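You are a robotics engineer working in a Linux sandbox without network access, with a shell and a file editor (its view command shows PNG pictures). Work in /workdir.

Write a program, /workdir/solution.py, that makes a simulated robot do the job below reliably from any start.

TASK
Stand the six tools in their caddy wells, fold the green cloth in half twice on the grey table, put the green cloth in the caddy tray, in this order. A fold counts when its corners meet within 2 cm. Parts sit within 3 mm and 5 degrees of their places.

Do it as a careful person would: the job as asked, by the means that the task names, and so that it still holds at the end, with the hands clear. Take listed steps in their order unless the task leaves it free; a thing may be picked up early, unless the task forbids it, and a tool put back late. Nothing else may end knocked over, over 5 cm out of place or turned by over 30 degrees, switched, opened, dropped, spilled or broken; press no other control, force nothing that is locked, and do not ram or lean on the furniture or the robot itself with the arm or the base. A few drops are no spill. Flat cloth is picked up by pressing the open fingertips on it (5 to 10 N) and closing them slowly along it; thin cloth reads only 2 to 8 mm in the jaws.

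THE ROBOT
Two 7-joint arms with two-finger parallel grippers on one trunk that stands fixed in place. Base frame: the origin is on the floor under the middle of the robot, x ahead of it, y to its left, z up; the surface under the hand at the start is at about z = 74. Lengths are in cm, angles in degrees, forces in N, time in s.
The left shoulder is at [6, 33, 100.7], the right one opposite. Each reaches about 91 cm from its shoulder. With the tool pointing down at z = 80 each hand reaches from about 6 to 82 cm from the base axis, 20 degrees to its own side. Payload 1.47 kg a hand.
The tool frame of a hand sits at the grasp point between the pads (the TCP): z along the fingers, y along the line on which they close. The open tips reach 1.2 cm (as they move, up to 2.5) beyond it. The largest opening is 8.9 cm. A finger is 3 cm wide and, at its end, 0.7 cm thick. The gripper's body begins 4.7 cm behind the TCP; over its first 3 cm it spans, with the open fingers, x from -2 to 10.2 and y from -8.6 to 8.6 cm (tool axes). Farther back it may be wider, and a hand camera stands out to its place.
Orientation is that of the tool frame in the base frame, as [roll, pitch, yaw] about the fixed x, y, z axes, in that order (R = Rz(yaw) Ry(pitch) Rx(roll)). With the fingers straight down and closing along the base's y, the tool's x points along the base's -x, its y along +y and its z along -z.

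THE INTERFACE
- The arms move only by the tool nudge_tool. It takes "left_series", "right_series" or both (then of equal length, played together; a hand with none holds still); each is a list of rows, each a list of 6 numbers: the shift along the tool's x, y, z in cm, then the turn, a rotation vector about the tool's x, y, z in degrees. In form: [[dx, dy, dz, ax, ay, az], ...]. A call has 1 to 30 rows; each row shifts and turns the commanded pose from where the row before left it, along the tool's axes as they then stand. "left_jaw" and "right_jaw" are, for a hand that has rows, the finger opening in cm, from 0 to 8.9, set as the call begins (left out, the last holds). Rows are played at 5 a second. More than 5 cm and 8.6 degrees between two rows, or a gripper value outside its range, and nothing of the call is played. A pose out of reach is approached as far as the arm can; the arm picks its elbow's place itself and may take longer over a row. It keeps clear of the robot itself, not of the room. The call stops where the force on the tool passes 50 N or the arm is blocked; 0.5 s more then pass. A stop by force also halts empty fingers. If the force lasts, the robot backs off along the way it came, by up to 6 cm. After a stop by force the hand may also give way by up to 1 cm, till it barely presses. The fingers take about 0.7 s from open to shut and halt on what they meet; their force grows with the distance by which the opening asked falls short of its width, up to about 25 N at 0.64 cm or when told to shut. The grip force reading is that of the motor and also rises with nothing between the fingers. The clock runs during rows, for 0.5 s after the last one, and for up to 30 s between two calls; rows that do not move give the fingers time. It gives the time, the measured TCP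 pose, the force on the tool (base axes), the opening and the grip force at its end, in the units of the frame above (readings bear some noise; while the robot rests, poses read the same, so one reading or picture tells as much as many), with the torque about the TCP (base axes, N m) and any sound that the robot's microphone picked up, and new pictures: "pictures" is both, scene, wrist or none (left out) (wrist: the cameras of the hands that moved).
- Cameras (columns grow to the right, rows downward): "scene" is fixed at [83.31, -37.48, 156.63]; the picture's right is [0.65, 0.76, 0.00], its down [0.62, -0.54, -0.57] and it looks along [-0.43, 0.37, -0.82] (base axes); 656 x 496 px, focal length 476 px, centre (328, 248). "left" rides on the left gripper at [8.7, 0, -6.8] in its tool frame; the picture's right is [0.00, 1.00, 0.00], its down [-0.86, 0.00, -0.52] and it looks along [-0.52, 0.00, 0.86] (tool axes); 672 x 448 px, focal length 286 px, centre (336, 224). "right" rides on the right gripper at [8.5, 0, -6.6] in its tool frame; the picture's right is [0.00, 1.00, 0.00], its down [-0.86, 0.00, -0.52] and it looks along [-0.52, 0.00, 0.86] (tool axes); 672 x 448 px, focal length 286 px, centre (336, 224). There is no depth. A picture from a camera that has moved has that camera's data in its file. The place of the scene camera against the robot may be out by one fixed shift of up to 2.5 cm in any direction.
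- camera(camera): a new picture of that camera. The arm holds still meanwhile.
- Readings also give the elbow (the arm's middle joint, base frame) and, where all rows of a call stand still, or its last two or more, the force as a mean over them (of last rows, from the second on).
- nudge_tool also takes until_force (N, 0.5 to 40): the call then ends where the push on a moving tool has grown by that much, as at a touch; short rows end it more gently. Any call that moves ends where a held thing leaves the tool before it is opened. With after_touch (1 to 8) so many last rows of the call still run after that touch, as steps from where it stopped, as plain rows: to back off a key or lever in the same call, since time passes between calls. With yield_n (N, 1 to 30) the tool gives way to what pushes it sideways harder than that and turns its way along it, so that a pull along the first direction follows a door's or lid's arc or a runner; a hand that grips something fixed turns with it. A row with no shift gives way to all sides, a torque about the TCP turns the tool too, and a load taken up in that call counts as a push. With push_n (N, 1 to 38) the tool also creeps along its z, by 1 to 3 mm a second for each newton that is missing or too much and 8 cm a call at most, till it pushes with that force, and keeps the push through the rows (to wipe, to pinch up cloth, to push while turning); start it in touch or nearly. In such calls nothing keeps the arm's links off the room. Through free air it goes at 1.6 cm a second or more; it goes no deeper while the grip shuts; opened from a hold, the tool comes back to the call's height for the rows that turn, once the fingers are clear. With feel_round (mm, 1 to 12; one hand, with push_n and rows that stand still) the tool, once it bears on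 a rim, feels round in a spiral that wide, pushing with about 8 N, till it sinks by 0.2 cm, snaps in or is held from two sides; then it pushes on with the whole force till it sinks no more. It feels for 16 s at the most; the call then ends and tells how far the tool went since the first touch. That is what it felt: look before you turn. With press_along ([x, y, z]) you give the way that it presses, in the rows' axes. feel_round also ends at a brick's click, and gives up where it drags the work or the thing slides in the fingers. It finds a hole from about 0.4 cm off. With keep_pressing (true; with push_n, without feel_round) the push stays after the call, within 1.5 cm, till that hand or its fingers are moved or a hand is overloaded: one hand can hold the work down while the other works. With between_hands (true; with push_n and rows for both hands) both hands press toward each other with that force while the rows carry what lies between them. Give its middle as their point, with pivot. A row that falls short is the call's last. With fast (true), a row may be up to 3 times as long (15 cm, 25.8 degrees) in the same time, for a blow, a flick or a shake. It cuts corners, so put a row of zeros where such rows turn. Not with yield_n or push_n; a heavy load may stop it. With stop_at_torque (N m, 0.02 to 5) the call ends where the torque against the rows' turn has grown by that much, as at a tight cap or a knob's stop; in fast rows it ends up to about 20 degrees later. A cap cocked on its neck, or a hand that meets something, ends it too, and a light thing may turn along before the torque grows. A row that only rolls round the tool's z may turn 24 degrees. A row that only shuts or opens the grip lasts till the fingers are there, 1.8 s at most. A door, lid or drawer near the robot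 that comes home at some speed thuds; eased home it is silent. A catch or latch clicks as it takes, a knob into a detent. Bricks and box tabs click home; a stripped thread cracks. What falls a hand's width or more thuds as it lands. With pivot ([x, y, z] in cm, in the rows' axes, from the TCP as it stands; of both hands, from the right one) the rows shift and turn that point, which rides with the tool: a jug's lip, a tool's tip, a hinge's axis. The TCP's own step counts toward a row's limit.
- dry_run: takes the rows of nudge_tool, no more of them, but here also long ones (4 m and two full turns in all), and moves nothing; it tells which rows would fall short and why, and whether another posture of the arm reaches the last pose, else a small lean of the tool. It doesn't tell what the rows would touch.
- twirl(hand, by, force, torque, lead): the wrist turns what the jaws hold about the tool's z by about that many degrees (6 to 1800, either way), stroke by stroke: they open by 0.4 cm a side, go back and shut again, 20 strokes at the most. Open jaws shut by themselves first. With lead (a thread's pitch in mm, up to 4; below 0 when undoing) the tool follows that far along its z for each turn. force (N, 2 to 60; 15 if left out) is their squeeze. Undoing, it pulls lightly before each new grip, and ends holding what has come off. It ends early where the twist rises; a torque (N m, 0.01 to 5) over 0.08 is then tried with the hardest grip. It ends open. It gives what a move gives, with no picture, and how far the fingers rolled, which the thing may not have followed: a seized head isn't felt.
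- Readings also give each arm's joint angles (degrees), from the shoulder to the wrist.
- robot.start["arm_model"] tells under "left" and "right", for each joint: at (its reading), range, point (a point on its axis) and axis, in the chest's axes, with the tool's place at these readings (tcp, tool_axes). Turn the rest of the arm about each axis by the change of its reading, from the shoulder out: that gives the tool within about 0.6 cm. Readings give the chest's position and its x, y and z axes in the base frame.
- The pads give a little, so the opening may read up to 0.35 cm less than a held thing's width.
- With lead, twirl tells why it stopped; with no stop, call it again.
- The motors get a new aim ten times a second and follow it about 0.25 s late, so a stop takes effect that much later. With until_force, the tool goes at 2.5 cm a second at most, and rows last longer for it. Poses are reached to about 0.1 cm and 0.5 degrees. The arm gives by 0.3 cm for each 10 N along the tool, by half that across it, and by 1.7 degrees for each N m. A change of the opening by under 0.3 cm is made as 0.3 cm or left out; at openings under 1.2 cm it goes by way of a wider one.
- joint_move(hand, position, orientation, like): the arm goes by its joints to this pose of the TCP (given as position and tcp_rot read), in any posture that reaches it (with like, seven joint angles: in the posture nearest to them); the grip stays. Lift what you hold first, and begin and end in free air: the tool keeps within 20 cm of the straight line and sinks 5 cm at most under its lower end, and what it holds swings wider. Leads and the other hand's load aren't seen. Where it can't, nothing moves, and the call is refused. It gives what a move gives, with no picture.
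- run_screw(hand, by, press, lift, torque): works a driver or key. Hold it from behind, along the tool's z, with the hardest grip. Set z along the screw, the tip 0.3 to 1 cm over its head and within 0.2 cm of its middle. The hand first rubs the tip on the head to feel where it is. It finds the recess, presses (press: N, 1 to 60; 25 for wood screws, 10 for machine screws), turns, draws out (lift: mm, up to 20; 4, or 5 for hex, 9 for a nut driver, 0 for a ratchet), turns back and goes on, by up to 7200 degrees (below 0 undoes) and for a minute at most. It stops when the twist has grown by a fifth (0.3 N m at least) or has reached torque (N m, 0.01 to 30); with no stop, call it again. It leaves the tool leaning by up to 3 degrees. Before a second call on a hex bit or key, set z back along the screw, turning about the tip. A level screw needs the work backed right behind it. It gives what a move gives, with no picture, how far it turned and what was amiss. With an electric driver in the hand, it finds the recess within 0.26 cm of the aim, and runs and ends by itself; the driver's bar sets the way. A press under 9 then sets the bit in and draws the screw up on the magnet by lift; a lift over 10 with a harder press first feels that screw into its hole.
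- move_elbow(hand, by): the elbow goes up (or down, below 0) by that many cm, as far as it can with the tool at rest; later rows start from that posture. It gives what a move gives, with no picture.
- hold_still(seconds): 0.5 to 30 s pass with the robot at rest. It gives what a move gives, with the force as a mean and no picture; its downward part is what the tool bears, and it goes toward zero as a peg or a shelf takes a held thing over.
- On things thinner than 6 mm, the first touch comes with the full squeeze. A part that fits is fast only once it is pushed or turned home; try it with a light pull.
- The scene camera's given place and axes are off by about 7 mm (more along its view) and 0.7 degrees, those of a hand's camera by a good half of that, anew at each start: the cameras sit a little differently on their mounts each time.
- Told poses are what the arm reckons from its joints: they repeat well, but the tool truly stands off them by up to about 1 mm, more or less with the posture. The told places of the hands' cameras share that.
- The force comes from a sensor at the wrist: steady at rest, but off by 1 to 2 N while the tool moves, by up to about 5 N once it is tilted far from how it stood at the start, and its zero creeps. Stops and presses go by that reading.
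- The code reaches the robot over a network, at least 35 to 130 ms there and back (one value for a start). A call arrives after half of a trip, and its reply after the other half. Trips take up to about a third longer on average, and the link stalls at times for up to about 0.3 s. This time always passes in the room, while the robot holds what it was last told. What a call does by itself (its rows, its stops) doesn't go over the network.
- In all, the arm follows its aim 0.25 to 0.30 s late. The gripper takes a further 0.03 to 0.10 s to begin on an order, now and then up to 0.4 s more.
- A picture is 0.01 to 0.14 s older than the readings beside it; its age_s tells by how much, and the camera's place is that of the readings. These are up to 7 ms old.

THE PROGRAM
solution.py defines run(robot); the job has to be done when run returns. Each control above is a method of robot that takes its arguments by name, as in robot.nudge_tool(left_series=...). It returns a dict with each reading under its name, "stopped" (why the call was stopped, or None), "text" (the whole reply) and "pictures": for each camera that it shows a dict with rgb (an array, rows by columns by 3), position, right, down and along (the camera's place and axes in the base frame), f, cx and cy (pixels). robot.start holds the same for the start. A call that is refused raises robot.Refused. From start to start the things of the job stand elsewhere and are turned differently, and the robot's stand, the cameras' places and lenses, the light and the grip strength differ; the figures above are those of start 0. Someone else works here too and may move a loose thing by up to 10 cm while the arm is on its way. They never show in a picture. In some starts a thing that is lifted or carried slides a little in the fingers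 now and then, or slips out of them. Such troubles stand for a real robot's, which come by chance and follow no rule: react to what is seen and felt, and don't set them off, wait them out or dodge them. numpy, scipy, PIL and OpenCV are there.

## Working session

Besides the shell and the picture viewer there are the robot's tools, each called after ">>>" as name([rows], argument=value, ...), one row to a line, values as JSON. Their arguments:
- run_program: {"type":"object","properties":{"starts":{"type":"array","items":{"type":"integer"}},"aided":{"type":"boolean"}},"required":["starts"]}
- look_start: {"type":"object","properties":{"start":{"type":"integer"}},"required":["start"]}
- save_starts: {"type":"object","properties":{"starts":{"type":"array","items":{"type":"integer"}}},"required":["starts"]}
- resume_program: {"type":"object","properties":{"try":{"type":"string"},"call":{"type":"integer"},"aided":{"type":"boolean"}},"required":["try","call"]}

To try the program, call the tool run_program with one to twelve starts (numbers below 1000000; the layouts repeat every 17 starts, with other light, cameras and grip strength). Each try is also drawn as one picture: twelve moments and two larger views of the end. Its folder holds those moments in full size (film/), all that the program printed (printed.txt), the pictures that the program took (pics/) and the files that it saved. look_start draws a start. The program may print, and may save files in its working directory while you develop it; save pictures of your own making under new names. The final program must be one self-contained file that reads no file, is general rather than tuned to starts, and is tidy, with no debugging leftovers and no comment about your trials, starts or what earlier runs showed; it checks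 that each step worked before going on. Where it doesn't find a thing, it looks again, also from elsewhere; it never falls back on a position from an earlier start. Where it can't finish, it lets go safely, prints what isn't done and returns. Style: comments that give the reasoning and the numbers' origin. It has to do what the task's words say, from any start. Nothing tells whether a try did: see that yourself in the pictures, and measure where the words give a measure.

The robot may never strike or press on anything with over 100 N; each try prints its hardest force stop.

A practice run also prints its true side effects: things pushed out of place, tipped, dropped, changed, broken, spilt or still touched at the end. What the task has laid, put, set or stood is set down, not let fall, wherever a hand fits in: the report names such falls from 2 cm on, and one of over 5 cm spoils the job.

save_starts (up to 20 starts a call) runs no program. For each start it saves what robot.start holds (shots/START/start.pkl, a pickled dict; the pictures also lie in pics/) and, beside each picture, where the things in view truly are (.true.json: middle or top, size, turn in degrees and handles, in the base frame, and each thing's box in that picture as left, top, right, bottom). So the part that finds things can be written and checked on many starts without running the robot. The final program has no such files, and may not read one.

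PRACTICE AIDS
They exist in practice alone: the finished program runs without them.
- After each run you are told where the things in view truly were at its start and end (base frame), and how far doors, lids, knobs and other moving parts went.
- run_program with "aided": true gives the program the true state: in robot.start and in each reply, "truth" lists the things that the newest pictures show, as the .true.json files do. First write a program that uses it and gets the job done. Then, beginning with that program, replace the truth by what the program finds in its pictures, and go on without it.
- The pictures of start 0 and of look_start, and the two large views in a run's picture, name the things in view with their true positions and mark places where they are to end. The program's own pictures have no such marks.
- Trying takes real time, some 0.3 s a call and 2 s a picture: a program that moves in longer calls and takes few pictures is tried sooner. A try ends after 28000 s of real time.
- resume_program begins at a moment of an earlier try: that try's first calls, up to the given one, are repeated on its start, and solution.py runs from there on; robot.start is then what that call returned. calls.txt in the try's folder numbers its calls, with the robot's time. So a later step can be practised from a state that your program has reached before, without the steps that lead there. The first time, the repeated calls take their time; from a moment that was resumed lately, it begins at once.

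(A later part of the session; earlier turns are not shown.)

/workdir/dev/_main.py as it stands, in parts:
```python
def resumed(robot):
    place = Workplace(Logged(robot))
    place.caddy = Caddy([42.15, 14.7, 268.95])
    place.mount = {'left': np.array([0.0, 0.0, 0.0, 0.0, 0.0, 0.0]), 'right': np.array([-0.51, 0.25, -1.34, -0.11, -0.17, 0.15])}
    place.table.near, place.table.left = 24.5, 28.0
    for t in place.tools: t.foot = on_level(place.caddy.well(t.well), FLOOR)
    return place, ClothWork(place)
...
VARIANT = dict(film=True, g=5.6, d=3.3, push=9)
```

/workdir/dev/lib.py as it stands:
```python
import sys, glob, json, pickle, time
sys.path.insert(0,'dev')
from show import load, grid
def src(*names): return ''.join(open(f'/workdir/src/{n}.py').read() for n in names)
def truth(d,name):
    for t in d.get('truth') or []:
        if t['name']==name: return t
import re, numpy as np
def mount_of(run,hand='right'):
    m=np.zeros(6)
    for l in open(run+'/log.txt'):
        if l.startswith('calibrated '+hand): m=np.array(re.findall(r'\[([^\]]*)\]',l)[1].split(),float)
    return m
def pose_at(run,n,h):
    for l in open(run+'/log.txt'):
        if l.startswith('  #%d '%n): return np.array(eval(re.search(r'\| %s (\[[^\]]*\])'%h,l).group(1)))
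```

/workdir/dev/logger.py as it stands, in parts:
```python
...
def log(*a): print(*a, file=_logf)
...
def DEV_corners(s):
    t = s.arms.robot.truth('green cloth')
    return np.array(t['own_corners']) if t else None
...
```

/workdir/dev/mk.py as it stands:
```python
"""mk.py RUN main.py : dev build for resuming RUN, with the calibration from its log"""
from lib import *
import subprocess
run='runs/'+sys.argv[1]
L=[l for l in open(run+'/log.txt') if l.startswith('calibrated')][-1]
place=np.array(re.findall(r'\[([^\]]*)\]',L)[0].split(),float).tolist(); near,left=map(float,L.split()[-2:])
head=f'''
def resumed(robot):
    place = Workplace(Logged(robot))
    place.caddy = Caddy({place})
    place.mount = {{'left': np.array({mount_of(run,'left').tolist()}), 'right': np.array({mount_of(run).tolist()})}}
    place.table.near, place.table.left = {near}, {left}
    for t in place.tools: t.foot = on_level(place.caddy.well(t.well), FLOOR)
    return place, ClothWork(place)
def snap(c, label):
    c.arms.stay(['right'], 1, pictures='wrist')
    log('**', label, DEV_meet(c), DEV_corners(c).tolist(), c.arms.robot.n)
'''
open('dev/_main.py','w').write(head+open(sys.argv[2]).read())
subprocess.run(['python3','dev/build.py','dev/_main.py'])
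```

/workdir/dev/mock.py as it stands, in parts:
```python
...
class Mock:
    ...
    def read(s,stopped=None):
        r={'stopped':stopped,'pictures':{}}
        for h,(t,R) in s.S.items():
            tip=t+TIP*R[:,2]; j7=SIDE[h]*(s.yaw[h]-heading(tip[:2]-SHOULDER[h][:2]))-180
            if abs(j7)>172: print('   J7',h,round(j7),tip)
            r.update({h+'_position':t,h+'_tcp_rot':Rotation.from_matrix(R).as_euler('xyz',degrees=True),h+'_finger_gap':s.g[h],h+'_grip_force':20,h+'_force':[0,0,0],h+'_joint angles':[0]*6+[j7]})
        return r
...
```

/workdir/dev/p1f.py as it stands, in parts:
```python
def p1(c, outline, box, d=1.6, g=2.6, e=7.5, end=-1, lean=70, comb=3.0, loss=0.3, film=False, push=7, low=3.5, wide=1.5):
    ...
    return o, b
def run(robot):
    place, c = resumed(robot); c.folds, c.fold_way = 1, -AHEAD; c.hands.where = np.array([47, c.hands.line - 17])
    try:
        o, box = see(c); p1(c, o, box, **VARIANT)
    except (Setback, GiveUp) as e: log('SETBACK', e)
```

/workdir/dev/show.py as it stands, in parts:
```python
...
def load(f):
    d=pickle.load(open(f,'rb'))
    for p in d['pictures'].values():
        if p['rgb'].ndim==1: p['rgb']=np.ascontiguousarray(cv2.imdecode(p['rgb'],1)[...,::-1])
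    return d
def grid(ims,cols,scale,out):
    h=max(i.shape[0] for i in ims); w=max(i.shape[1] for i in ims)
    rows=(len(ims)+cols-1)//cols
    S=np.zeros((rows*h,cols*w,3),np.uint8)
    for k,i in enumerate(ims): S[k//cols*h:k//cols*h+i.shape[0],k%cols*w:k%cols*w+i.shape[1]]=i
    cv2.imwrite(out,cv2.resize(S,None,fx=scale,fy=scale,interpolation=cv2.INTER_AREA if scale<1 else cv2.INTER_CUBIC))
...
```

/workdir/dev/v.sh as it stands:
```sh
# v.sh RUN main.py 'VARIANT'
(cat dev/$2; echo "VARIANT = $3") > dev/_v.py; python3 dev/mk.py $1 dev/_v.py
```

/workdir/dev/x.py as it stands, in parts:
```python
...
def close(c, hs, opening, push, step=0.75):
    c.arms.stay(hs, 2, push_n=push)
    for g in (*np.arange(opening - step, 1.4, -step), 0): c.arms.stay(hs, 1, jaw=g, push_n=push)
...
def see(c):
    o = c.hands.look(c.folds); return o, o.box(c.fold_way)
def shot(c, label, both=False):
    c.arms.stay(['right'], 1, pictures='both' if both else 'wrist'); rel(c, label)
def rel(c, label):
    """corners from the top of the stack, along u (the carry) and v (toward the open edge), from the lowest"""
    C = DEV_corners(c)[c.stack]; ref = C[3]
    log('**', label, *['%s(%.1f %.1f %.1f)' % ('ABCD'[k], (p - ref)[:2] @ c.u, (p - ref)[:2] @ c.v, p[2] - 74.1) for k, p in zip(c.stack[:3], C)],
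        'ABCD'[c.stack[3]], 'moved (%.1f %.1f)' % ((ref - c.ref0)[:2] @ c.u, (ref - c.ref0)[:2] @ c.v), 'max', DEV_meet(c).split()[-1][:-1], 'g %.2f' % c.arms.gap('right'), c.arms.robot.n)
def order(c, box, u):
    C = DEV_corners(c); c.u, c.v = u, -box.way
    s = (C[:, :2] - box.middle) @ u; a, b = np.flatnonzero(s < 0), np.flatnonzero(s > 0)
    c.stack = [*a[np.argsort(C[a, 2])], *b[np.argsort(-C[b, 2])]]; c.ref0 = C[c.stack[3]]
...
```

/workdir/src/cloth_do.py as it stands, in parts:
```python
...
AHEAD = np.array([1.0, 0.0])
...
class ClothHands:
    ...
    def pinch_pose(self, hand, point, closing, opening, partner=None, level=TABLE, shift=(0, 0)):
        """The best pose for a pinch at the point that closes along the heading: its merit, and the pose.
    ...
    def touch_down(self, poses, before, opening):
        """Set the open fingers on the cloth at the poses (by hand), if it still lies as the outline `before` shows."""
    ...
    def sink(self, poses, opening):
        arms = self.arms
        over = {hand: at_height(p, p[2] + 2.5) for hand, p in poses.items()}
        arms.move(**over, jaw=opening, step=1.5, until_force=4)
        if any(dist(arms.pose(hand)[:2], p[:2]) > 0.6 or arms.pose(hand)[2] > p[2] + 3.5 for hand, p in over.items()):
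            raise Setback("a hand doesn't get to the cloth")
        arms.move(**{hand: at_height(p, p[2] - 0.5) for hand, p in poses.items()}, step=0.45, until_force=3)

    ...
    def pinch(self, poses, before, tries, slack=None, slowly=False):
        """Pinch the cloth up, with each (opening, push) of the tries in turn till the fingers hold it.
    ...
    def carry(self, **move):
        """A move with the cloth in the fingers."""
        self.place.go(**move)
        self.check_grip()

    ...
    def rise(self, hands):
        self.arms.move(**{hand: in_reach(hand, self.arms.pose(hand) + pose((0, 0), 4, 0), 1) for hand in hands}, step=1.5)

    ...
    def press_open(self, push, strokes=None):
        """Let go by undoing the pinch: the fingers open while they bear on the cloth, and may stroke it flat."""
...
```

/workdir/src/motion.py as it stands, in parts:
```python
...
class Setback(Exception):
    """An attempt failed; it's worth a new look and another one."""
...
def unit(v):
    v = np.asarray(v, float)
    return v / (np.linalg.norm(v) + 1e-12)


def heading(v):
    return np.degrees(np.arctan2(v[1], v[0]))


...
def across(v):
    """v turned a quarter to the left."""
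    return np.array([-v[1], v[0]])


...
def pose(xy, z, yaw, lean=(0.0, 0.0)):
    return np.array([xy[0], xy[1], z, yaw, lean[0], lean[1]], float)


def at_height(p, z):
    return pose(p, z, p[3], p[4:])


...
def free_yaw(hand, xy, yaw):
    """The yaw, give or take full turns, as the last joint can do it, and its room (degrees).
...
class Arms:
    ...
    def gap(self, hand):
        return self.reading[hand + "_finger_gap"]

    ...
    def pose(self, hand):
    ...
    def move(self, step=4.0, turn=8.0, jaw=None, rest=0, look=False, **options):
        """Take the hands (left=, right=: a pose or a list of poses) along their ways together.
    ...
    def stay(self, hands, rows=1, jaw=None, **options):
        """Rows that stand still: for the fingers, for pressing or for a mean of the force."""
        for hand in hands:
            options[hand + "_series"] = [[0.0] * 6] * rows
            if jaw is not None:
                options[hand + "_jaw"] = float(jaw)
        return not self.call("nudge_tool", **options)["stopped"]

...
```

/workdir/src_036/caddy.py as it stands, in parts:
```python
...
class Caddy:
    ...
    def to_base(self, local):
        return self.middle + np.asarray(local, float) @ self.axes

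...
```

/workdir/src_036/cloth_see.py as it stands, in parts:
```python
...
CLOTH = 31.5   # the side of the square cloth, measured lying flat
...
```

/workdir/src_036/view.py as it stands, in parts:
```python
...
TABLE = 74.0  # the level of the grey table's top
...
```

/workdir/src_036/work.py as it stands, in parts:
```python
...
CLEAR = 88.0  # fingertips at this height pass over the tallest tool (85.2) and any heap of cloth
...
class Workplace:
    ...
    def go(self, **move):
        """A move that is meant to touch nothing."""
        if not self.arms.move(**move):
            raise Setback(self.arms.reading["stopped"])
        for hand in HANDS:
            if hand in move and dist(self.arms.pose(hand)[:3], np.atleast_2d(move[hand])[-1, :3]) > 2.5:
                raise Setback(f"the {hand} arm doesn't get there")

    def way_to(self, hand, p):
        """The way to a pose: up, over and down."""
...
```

View /workdir/viz/a.png

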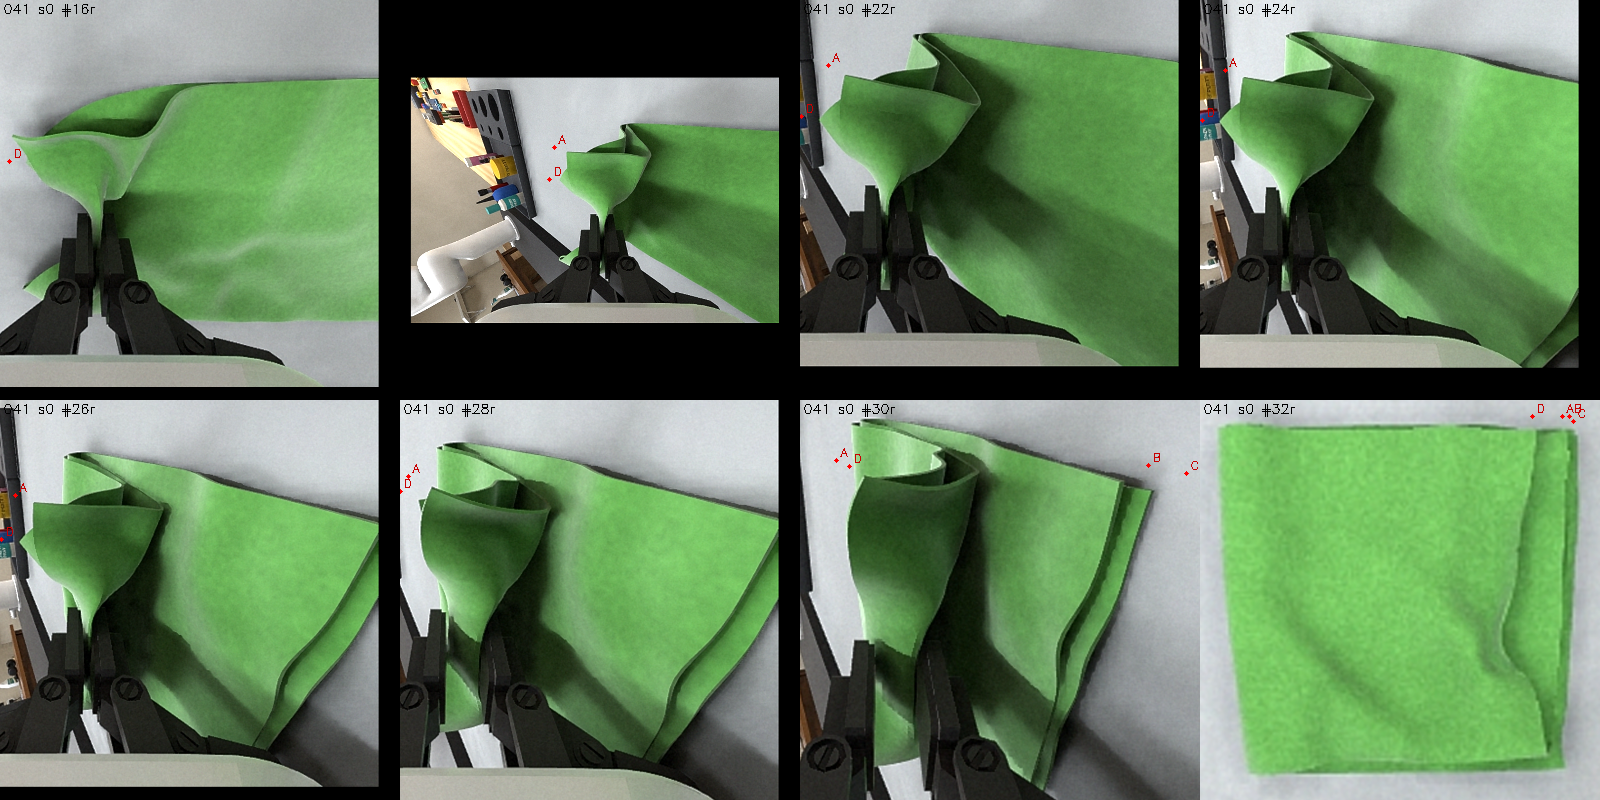

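```bash
cd /workdir && python3 - <<'E'
s=open('dev/p1f.py').read()
s=s[:s.index('def run(')]+'''
def iron(c, o, box, spots, push=10, opening=1.5):
    hands, arms = c.hands, c.arms
    corner = DEV_corners(c)[c.stack[2:], :2].mean(0); yaw = free_yaw('right', corner, heading(c.v))[0]
    for k, (a, b) in enumerate(spots):
        p = pose(corner - a * c.u - b * c.v, TABLE + 0.3, yaw)
        c.place.go(right=c.place.way_to('right', at_height(p, TABLE + 3.5)) if k == 0 else at_height(p, TABLE + 3.5), jaw=opening)
        arms.move(right=at_height(p, TABLE - 0.3), step=0.45, until_force=3)
        arms.stay(['right'], 3, push_n=push)
        arms.move(right=at_height(p, TABLE + 4), step=1.5, look=True); rel(c, 'ironed %s %s' % (a, b))
def transfer(c, o, box, inset=6.0, g=6.0, push=10, film=False):
    hands, arms = c.hands, c.arms
    corner = DEV_corners(c)[c.stack, :2].mean(0); w = unit(c.u + c.v); point = corner - inset * w
    grip = hands.pinch_pose('right', point, heading(w) + 90, g)[1]; yaw = grip[3]
    hands.pinch({'right': grip}, o, [(g, push)], slowly=True); shot(c, 'pinched4')
    H = 22.3 - inset
    hands.carry(right=[pose(point - 1 * w, TABLE + 5, yaw), pose(point - 7 * w, TABLE + H + 3, yaw)], step=2, rest=2, look=True); rel(c, 'hang')
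    if film: shot(c, 'hang', True)
    end = point - 3 * w
    hands.carry(right=[pose(end + on * w, TABLE + z, yaw) for on, z in ((-12, H + 2), (-11, H - 2), (-4, 7), (0, 1.5))], step=1.5, rest=1, look=True); rel(c, 'down')
    hands.press_open(6); hands.where = end - 5 * w
    o, b = see(c); rel(c, 'moved %.1f %.1f' % (b.length, b.width))
    return o, b
def run(robot):
    place, c = resumed(robot); c.folds, c.fold_way = 1, -AHEAD; c.hands.where = np.array([47, c.hands.line - 17])
    try:
        o, box = see(c); o, box = p1(c, o, box, **VARIANT[0])
        iron(c, o, box, ((1.5, 1.7), (3.2, 7.5)))
        o, box = see(c)
        o, box = transfer(c, o, box, **VARIANT[1])
        iron(c, o, box, ((1.7, 1.7),))
    except (Setback, GiveUp) as e: log('SETBACK', e)
'''
open('dev/p1f.py','w').write(s)
E
cat dev/base1.py dev/p1f.py > dev/x.py; bash dev/v.sh 037_start0 x.py "dict(g=5.6, d=3.3, push=9, loss=-0.8, comb=7), dict(film=True)"
```

```text
1963 lines
```

>>> resume_program(try="037_start0", call=101, aided=true)

```text
start 0: the program ran to its end; ended at 376 s after 58 calls; force stops 0; side effects: none; picture: runs/042_start0/film.png
truly, at the start (base frame, cm): putty pot middle [41.5, 10.2, 76.9], turned -91.0 degrees; lens fluid bottle middle [42.1, 17.2, 77.4], turned -91.0 degrees; air blower middle [32.6, 14.3, 79.8], turned -91.0 degrees; red lens brush middle [32.2, 20.8, 78.8], turned -91.0 degrees; screen spray middle [33.0, 7.6, 79.5], turned -91.0 degrees; swab tube middle [41.2, 22.5, 78.5], turned -91.0 degrees; green cloth middle [52.0, -23.1, 75.6], its own corners [[56.9, -13.6, 74.1], [49.6, -18.9, 74.1], [45.6, -36.6, 74.1], [61.5, -19.9, 74.1]], 27% lying open; grey table top [63.5, -37.2, 74.0], turned -90.0 degrees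; caddy tray top [37.4, 14.8, 74.4], turned -91.0 degrees; cleaning caddy middle [42.4, 14.7, 75.2], turned -91.0 degrees; thumb nut middle [51.3, 44.2, 83.6], turned -90.0 degrees; scrap tray middle [53.5, 35.5, 75.2], turned -90.0 degrees; battery cell middle [51.3, 47.1, 78.1], turned -90.0 degrees; contact lid middle [51.3, 50.5, 82.2], turned -90.0 degrees; cell frame middle [51.3, 50.5, 81.0], turned -90.0 degrees; scorched cell middle [51.3, 49.4, 78.1], turned -90.0 degrees
truly, at the end (base frame, cm): putty pot middle [41.5, 10.2, 76.9], turned -91.0 degrees; lens fluid bottle middle [42.1, 17.2, 77.4], turned -91.0 degrees; air blower middle [32.6, 14.3, 79.8], turned -91.0 degrees; red lens brush middle [32.2, 20.8, 78.8], turned -91.0 degrees; screen spray middle [33.0, 7.6, 79.5], turned -91.0 degrees; swab tube middle [41.2, 22.5, 78.5], turned -91.0 degrees; green cloth middle [43.0, -28.9, 75.1], its own corners [[52.6, -38.0, 75.7], [50.5, -29.1, 74.5], [50.5, -30.8, 74.1], [51.7, -37.0, 77.0]], 23% lying open; grey table top [63.5, -37.2, 74.0], turned -90.0 degrees; caddy tray top [37.4, 14.8, 74.4], turned -91.0 degrees; cleaning caddy middle [42.4, 14.7, 75.2], turned -91.0 degrees; thumb nut middle [51.3, 44.2, 83.6], turned -90.0 degrees; scrap tray middle [53.5, 35.5, 75.2], turned -90.0 degrees
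```

```bash
cd /workdir; grep -E '^\*\*|SETB|GRIP' runs/042_start0/log.txt; python3 dev/crop.py 4 042_start0:17-90:r
```

```text
** fold1 D(-31.5 -0.1 0.0) A(-31.6 -0.0 0.2) B(-0.2 0.1 0.5) C moved (0.0 0.0) max 31.6 g 8.87 1
  GRIP 5.6 9 0.48
** pinched D(-28.5 -4.0 0.7) A(-29.8 -2.7 1.7) B(-0.3 0.1 0.5) C moved (-2.2 0.3) max 30.0 g 0.48 16
** laid D(-7.3 -2.7 4.5) A(-6.3 -0.7 5.4) B(-0.3 0.1 0.5) C moved (0.0 0.0) max 9.0 g 0.44 17
** fold2 15.8 16.0 D(-3.1 -2.7 4.5) A(-2.2 -0.6 3.2) B(-0.2 0.1 0.5) C moved (0.0 0.0) max 6.1 g 8.87 21
** ironed 1.5 1.7 D(-3.1 -1.6 2.6) A(-1.9 0.2 0.7) B(-0.2 0.2 0.4) C moved (0.0 0.0) max 4.4 g 1.48 25
** ironed 3.2 7.5 D(-3.1 -1.7 2.6) A(-1.6 0.2 0.9) B(-0.3 0.1 0.4) C moved (0.1 0.1) max 4.4 g 1.48 29
  GRIP 6.0 10 0.41
** pinched4 D(-5.2 -0.8 5.2) A(-1.6 -1.9 3.5) B(-0.3 0.1 1.1) C moved (1.1 -0.9) max 7.4 g 0.36 46
** hang D(-4.1 -3.9 23.6) A(-0.6 -4.8 22.1) B(-2.0 0.9 0.2) C moved (-4.9 -2.9) max 24.3 g 0.36 47
** hang D(-4.1 -3.9 23.6) A(-0.6 -4.7 22.1) B(-2.0 0.9 0.2) C moved (-4.9 -2.9) max 24.3 g 0.36 48
** down D(3.7 0.2 5.8) A(7.3 -0.8 4.0) B(-2.0 0.4 0.4) C moved (-9.9 -4.0) max 10.0 g 0.36 49
** moved 17.2 16.7 D(6.1 1.1 3.0) A(7.3 2.0 1.6) B(-1.6 -0.1 0.7) C moved (-11.2 -3.1) max 9.2 g 8.87 54
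** ironed 1.7 1.7 D(6.2 1.1 2.9) A(7.2 2.0 1.6) B(-1.7 0.0 0.4) C moved (-11.0 -3.1) max 9.2 g 1.45 58
12
```

View /workdir/viz/a.png

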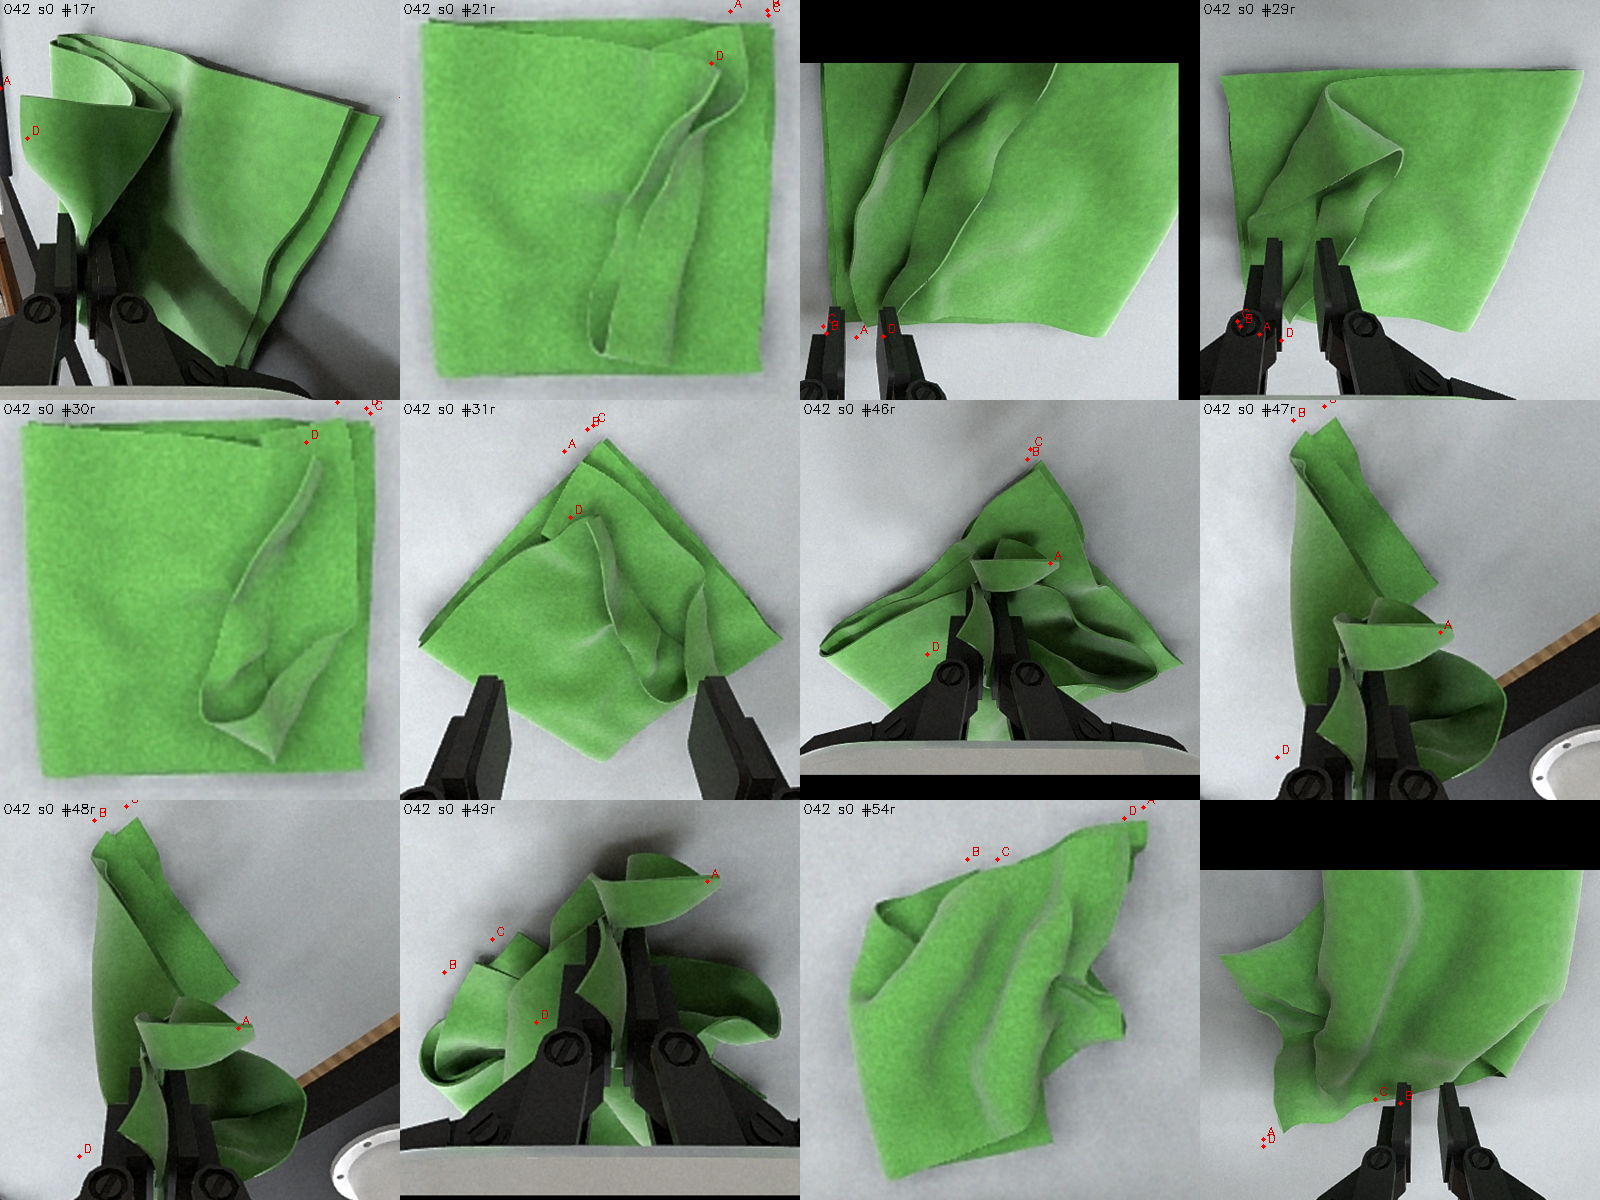

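```bash
cd /workdir && python3 - <<'E'
s=open('dev/p1f.py').read()
iron=s[s.index('def iron('):s.index('def transfer(')]
open('dev/lam.py','w').write('''
def p1(c, outline, box, d=0.9, g=5.6, e=7.75, pre=25, lean=70, comb=7.0, s_end=12.0, z_end=4.5, film=False, push=9, wide=6):
    hands, arms = c.hands, c.arms; end = -1
    u = -end * across(box.way); order(c, box, u); rel(c, 'fold1')
    at = -box.length / 2 + e
    edge = box.to_base((at, box.edge(1, end, at, 3)))
    point = edge + (d + 1.5 * np.cos(np.radians(pre))) * u; yaw = free_yaw('right', point, heading(u))[0]
    grip = pose(point, TABLE + 1.5 * np.sin(np.radians(pre)), yaw, pre * u)
    for k in range(2):
        if k: hands.sink({'right': grip}, g)
        else: hands.touch_down({'right': grip}, outline, g)
        close(c, ['right'], g, push + 3 * k, 0.7); hands.held = {'right': g}; g0 = arms.gap('right')
        arms.move(right=at_height(grip, grip[2] + 2.5), step=1, look=True); rel(c, 'pinched %.2f' % g0)
        if arms.gap('right') > 0.33: break
        arms.move(right=at_height(grip, grip[2] - 0.5), step=0.45, until_force=1.5)
        arms.stay(['right'], 1, push_n=6); arms.stay(['right'], 1, jaw=g, push_n=6); hands.rise(['right']); hands.held = {}
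    else: raise Setback('one layer')
    c.ref0 = DEV_corners(c)[c.stack[3]]; goal = DEV_corners(c)[c.stack[2:], :2].mean(0) - (e - 0.2) * c.v
    L = CLOTH / 2; mid = goal - L * u; r = 12.5
    def P(s, z, l): return pose(mid + s * u, TABLE + z, yaw, -l * u)
    path = [P(-r + 1, 5, -pre + 10), P(-0.5 * r, 0.75 * r, 10), P(0, 1.0 * r, 0.6 * lean), P(0.5 * r, 0.85 * r, 0.9 * lean), P(0.8 * r, 0.62 * r, lean), P(s_end, z_end, lean)]
    if film:
        for k, p in enumerate(path):
            hands.carry(right=p, step=2)
            if k > 1: shot(c, 'path%d' % k, k == 5)
    else:
        hands.carry(right=path, step=2, rest=1, look=True); rel(c, 'laid')
    arms.stay(['right'], jaw=wide); hands.held = {}
    if film: shot(c, 'open')
    arms.move(right=arms.pose('right') + pose(comb * u, 0, 0), step=1.5)
    if film: shot(c, 'combed')
    arms.move(right=[arms.pose('right') + pose((0, 0), 5, 0), pose(goal, CLEAR + 2, yaw)], step=3)
    hands.where = mid + L / 2 * u; c.folds, c.fold_way = 2, -u
    o, b = see(c); rel(c, 'fold2 %.1f %.1f' % (b.length, b.width))
    return o, b
''' + iron + '''
def transfer(c, o, box, inset=6.0, g=7.0, push=8, film=False, tilt=4, wide=6):
    hands, arms = c.hands, c.arms
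    corner = DEV_corners(c)[c.stack[3], :2]; w = unit(c.u + c.v); point = corner - (inset - g / 2) * w
    yaw = hands.pinch_pose('right', point, heading(w), g)[1][3]; grip = pose(point, TABLE, yaw, -tilt * w)
    hands.pinch({'right': grip}, o, [(g, push)], slowly=True); shot(c, 'pinched4')
    H = 22.3 - inset
    hands.carry(right=[pose(point - 1 * w, TABLE + 5, yaw), pose(point - 7 * w, TABLE + H + 3, yaw)], step=2, rest=2, look=True); rel(c, 'hang')
    if film: shot(c, 'hang', True)
    end = point - 3 * w
    hands.carry(right=[pose(end + on * w, TABLE + z, yaw) for on, z in ((-17, H + 2), (-16, H - 1.5), (-9, 9), (0, 1.5))], step=1.5, rest=1, look=True); rel(c, 'down')
    arms.stay(['right'], jaw=wide); hands.held = {}; hands.rise(['right']); hands.where = end - 5 * w
    o, b = see(c); rel(c, 'moved %.1f %.1f' % (b.length, b.width))
    return o, b
def run(robot):
    place, c = resumed(robot); c.folds, c.fold_way = 1, -AHEAD; c.hands.where = np.array([47, c.hands.line - 17])
    try:
        o, box = see(c); o, box = p1(c, o, box, **VARIANT[0])
        C = DEV_corners(c)
        if np.linalg.norm(C - C[0], axis=1).max() < 3.5 and len(VARIANT) > 1: o, box = transfer(c, o, box, **VARIANT[1])
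    except (Setback, GiveUp) as e: log('SETBACK', e)
''')
E
cat dev/base1.py dev/lam.py > dev/x.py; bash dev/v.sh 037_start0 x.py "dict(film=True), dict(film=True)"; grep -h -i -o '[^{]*shirt[^}]*' shots/*/pics/*.true.json | cut -c1-200 | sort | uniq | head
```

```text
1970 lines
"name": "orange t-shirt", "centre": [83.7, -42.9, 78.4], "corners": [[74.7, -35.8, 74.3], [77.2, -57.7, 74.7], [92.2, -53.0, 74.2], [90.0, -35.3, 80.1]], "top_z": 88.4, "own_corners": [[74.3, -43.7, 7
```

>>> resume_program(try="037_start0", call=101, aided=true)

```text
start 0: the program ran to its end; ended at 304 s after 28 calls; force stops 0; side effects: none; picture: runs/043_start0/film.png
truly, at the start (base frame, cm): putty pot middle [41.5, 10.2, 76.9], turned -91.0 degrees; lens fluid bottle middle [42.1, 17.2, 77.4], turned -91.0 degrees; air blower middle [32.6, 14.3, 79.8], turned -91.0 degrees; red lens brush middle [32.2, 20.8, 78.8], turned -91.0 degrees; screen spray middle [33.0, 7.6, 79.5], turned -91.0 degrees; swab tube middle [41.2, 22.5, 78.5], turned -91.0 degrees; green cloth middle [52.0, -23.1, 75.6], its own corners [[56.9, -13.6, 74.1], [49.6, -18.9, 74.1], [45.6, -36.6, 74.1], [61.5, -19.9, 74.1]], 27% lying open; grey table top [63.5, -37.2, 74.0], turned -90.0 degrees; caddy tray top [37.4, 14.8, 74.4], turned -91.0 degrees; cleaning caddy middle [42.4, 14.7, 75.2], turned -91.0 degrees; thumb nut middle [51.3, 44.2, 83.6], turned -90.0 degrees; scrap tray middle [53.5, 35.5, 75.2], turned -90.0 degrees; battery cell middle [51.3, 47.1, 78.1], turned -90.0 degrees; contact lid middle [51.3, 50.5, 82.2], turned -90.0 degrees; cell frame middle [51.3, 50.5, 81.0], turned -90.0 degrees; scorched cell middle [51.3, 49.4, 78.1], turned -90.0 degrees
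truly, at the end (base frame, cm): putty pot middle [41.5, 10.2, 76.9], turned -91.0 degrees; lens fluid bottle middle [42.1, 17.2, 77.4], turned -91.0 degrees; air blower middle [32.6, 14.3, 79.8], turned -91.0 degrees; red lens brush middle [32.2, 20.8, 78.8], turned -91.0 degrees; screen spray middle [33.0, 7.6, 79.5], turned -91.0 degrees; swab tube middle [41.2, 22.5, 78.5], turned -91.0 degrees; green cloth middle [46.0, -36.2, 74.7], its own corners [[53.0, -45.0, 74.9], [53.7, -43.0, 74.7], [53.6, -43.3, 74.1], [44.7, -34.0, 76.8]], 27% lying open; grey table top [63.5, -37.2, 74.0], turned -90.0 degrees; caddy tray top [37.4, 14.8, 74.4], turned -91.0 degrees; cleaning caddy middle [42.4, 14.7, 75.2], turned -91.0 degrees; thumb nut middle [51.3, 44.2, 83.6], turned -90.0 degrees; scrap tray middle [53.5, 35.5, 75.2], turned -90.0 degrees
```

```bash
cd /workdir; grep -E '^\*\*|SETB|GRIP' runs/043_start0/log.txt; python3 dev/crop.py 5 043_start0:9-90:r
```

```text
** fold1 D(-31.5 -0.1 0.0) A(-31.6 -0.0 0.2) B(-0.2 0.1 0.5) C moved (0.0 0.0) max 31.6 g 8.87 1
** pinched 0.41 D(-31.1 -2.7 0.0) A(-31.3 -3.2 0.0) B(-0.4 0.1 0.5) C moved (-0.7 0.2) max 31.5 g 0.41 12
** path2 D(-20.1 -8.8 7.0) A(-21.2 -7.5 11.1) B(-0.3 0.1 0.5) C moved (0.0 0.0) max 25.1 g 0.41 16
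** path3 D(-15.4 -8.3 6.6) A(-15.0 -6.8 11.3) B(-0.3 0.1 0.5) C moved (0.0 0.0) max 19.9 g 0.41 18
** path4 D(-12.4 -7.9 4.5) A(-11.3 -6.6 8.8) B(-0.3 0.1 0.5) C moved (0.0 0.0) max 15.7 g 0.41 20
** path5 D(-10.8 -7.9 2.9) A(-9.2 -6.7 5.5) B(-0.3 0.1 0.5) C moved (0.0 0.0) max 13.7 g 0.41 22
** open D(-10.4 -8.2 2.6) A(-7.8 -1.7 3.6) B(-0.3 0.1 0.5) C moved (0.0 0.0) max 13.5 g 6.00 24
** combed D(-9.4 -8.8 2.7) A(1.7 -0.6 0.8) B(-0.3 0.1 0.6) C moved (0.0 0.0) max 13.9 g 6.00 26
** fold2 17.1 15.9 D(-9.4 -8.8 2.7) A(1.7 -0.6 0.8) B(-0.3 0.1 0.6) C moved (0.0 0.0) max 13.9 g 8.87 28
8
```

View /workdir/viz/a.png

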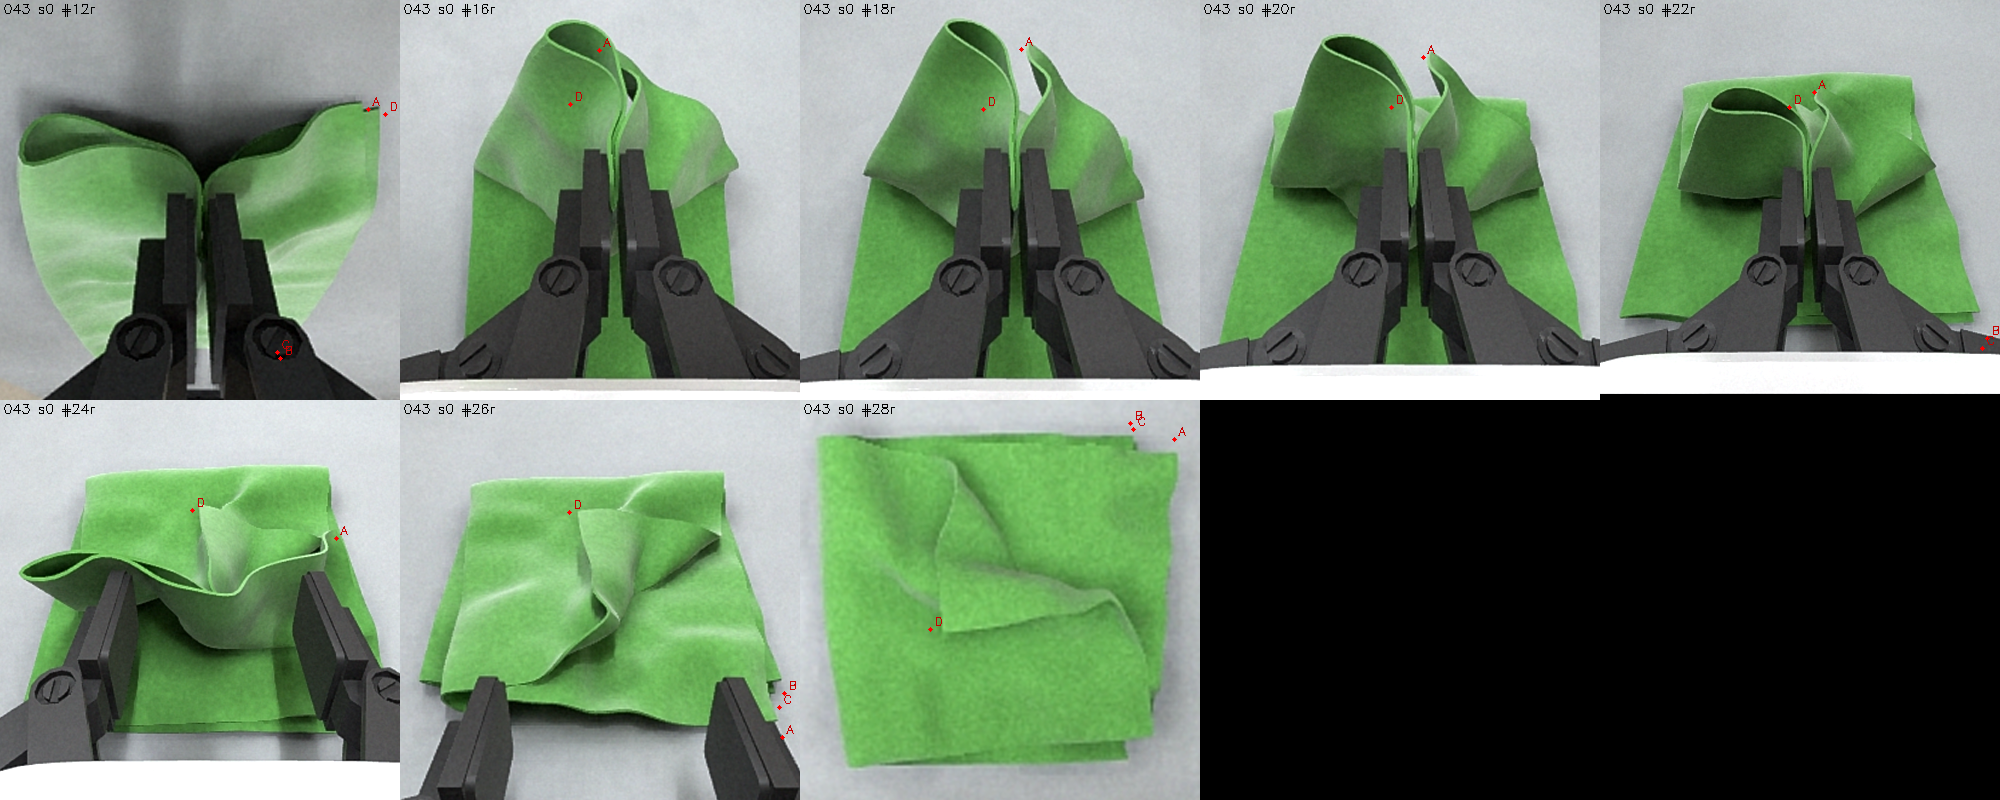

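```bash
cd /workdir && cat dev/lib.py | head -60; cat src/view.py | head -120; python3 - <<'E'
import sys; sys.path.insert(0,'dev')
from lib import *
import cv2
ims=[cv2.imread(f)[:448] for f in ('start0/pics/000_scene.png',)]
for s in (1,4,9):
    for f in sorted(glob.glob(f'shots/{s}/pics/*right.png'))[:1]: ims.append(cv2.imread(f))
d=load('runs/042_start0/r047.pkl'); ims.append(d['pictures']['right']['rgb'][...,::-1])
d=load('runs/038_start0/r028.pkl'); ims.append(d['pictures']['right']['rgb'][...,::-1])
grid(ims,3,0.9,'viz/a.png')
E
```

```text
import sys, glob, json, pickle, time
sys.path.insert(0,'dev')
from show import load, grid
def src(*names): return ''.join(open(f'/workdir/src/{n}.py').read() for n in names)
def truth(d,name):
    for t in d.get('truth') or []:
        if t['name']==name: return t
import re, numpy as np
def mount_of(run,hand='right'):
    m=np.zeros(6)
    for l in open(run+'/log.txt'):
        if l.startswith('calibrated '+hand): m=np.array(re.findall(r'\[([^\]]*)\]',l)[1].split(),float)
    return m
def pose_at(run,n,h):
    for l in open(run+'/log.txt'):
        if l.startswith('  #%d '%n): return np.array(eval(re.search(r'\| %s (\[[^\]]*\])'%h,l).group(1)))


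# ---------------------------------------------------------------------------
# Pictures
# ---------------------------------------------------------------------------

TABLE = 74.0  # the level of the grey table's top


def on_level(xy, z):
    xy = np.asarray(xy, float)
    return np.concatenate([xy, np.full(xy.shape[:-1] + (1,), z)], axis=-1)


def sample(image, pixels):
    """The image's values at (column, row) places of any shape."""
    flat = np.clip(pixels.reshape(-1, 2), -2, 4000).astype(np.float32)
    padded = np.zeros((-len(flat) % 1024 + len(flat), 2), np.float32)
    padded[:len(flat)] = flat
    values = cv2.remap(image, padded.reshape(-1, 1024, 2), None, cv2.INTER_LINEAR, borderMode=cv2.BORDER_REPLICATE)
    return values.reshape(-1, *image.shape[2:])[:len(flat)].reshape(pixels.shape[:-1] + image.shape[2:])


class View:
    """One picture of a hand camera, balanced so that the grey table reads about (1, 1, 1)."""

    def __init__(self, picture, mount=np.zeros(6)):
        self.told_origin = np.array(picture["position"], float)
        self.told_axes = np.column_stack([picture["right"], picture["down"], picture["along"]])
        self.set_mount(mount)
        self.focal = picture["f"]
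        self.centre = np.array([picture["cx"], picture["cy"]]) - 0.5
        rgb = picture["rgb"].astype(np.float32)
        self.size = np.array(rgb.shape[1::-1])

        # The greys ahead of the robot's own dark base (x > 25) are the table's and the caddy's.
        some = rgb[::4, ::4]
        ahead = self.on_plane(4 * np.indices(some.shape[:2])[::-1].transpose(1, 2, 0), TABLE)[..., 0] > 25
        grey = some[ahead & (np.ptp(some, axis=2) < 0.32 * some.max(axis=2)) & (some.max(axis=2) > 45)]
        if len(grey) < 100:
            grey = np.full((1, 3), 140.0)
        self.rgb = rgb / np.float32(np.median(grey / grey[:, 1:2], axis=0) * np.percentile(grey[:, 1], 80))
        self.shade = cv2.GaussianBlur(np.log(self.rgb.mean(axis=2) + 0.08), (0, 0), 0.7)
        self.maps = {}
        self.clear = np.ones(rgb.shape[:2], np.float32)  # 0 where the hand's own fingers are

    def hide_fingers(self, tips, tool_axes, opening):
        for box, side in itertools.product(hand_boxes(opening)[:3], (1, -1)):
            corners = np.array(list(itertools.product(*box.T))) * (1, side, 1) + (0, -0.1 * side, 0.1)
            outline = np.clip(self.pixels(tips + corners @ tool_axes.T), -3000, 3000)
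            cv2.fillConvexPoly(self.clear, cv2.convexHull(outline.astype(np.int32)), 0.0)

    def set_mount(self, mount):
        """Correct the camera's told place by a shift (cm) and a turn (degrees) in its own axes."""
        self.origin = self.told_origin + self.told_axes @ mount[:3]
        self.axes = self.told_axes @ Rotation.from_rotvec(mount[3:], degrees=True).as_matrix()

    def pixels(self, points):
        local = (np.asarray(points) - self.origin) @ self.axes
        return self.centre + self.focal * local[..., :2] / np.maximum(local[..., 2:], 1e-3)

    def on_plane(self, pixels, z):
        """Where the pixels' rays meet the level z, as x, y."""
        flat = (np.asarray(pixels, float) - self.centre) / self.focal
        rays = flat @ self.axes[:, :2].T + self.axes[:, 2]
        return self.origin[:2] + rays[..., :2] * (z - self.origin[2]) / np.minimum(rays[..., 2:], -1e-3)

    def inside(self, pixels, margin=2):
        return np.all((pixels >= margin) & (pixels <= self.size - 1 - margin), axis=-1)


def strongest_step(image, pixels, normals, within):
    """Where the image rises most steeply along each normal, `within` pixels either way, and how steeply."""
    offsets = np.arange(-within - 0.5, within + 0.75, 0.5)
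    line = sample(image, pixels[:, None] + offsets[:, None] * normals[:, None])
    slope = line[:, 2:] - line[:, :-2]
    peak = np.clip(np.argmax(slope, axis=1), 1, slope.shape[1] - 2)
    before, at, after = (slope[np.arange(len(peak)), peak + k] for k in (-1, 0, 1))
    fine = np.clip((before - after) / np.minimum(2 * (before - 2 * at + after), -1e-6), -1, 1)
    found = pixels + (offsets[peak + 1] + 0.5 * fine)[:, None] * normals
    return found, np.where((at >= before) & (at >= after), at, 0.0)


class Table:
    """The grey table's near and left edges, which run along the base's axes, from all views so far."""

    def __init__(self):
        self.xs, self.ys = np.arange(10, 60, 0.5), np.arange(-50, 55, 0.5)
        self.cells = np.stack(np.meshgrid(self.xs, self.ys, indexing="ij"), axis=-1)
        self.seen, self.grey = np.zeros((2,) + self.cells.shape[:2])
        self.near = self.left = None

    def add(self, view, caddy):
        pixels = view.pixels(on_level(self.cells, TABLE))
        rgb = sample(cv2.blur(view.rgb, (3, 3)), pixels)
        bright = rgb.max(axis=2)
        # The caddy and the cloth hide the table; the floor and the bench are wood, the robot's base is dark.
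        seen = view.inside(pixels) & (sample(view.clear, pixels) > 0.5) & (caddy.outside(self.cells) > 1.5)
        seen &= rgb[..., 1] < 1.15 * rgb[..., ::2].max(axis=2)
        self.seen += seen
        self.grey += seen & (np.ptp(rgb, axis=2) < 0.17 * bright) & (bright > 0.6)
        # Each edge is where it parts the grey cells from the others best.
        surplus = np.sign(2 * self.grey - self.seen)
        self.left = self.ys[np.argmax(np.cumsum(surplus[self.xs > 28].sum(axis=0)))]
        self.left = max(self.left, caddy.corners()[:, 1].max())  # the caddy may stand flush with that edge
        self.near = self.xs[np.argmin(np.cumsum(surplus[:, self.ys < self.left].sum(axis=1)))] + 0.5

    def inside(self, xy):
        """How far the points lie inside these two edges."""
        xy = np.asarray(xy, float)
        return np.minimum(xy[..., 0] - self.near, self.left - xy[..., 1])
```

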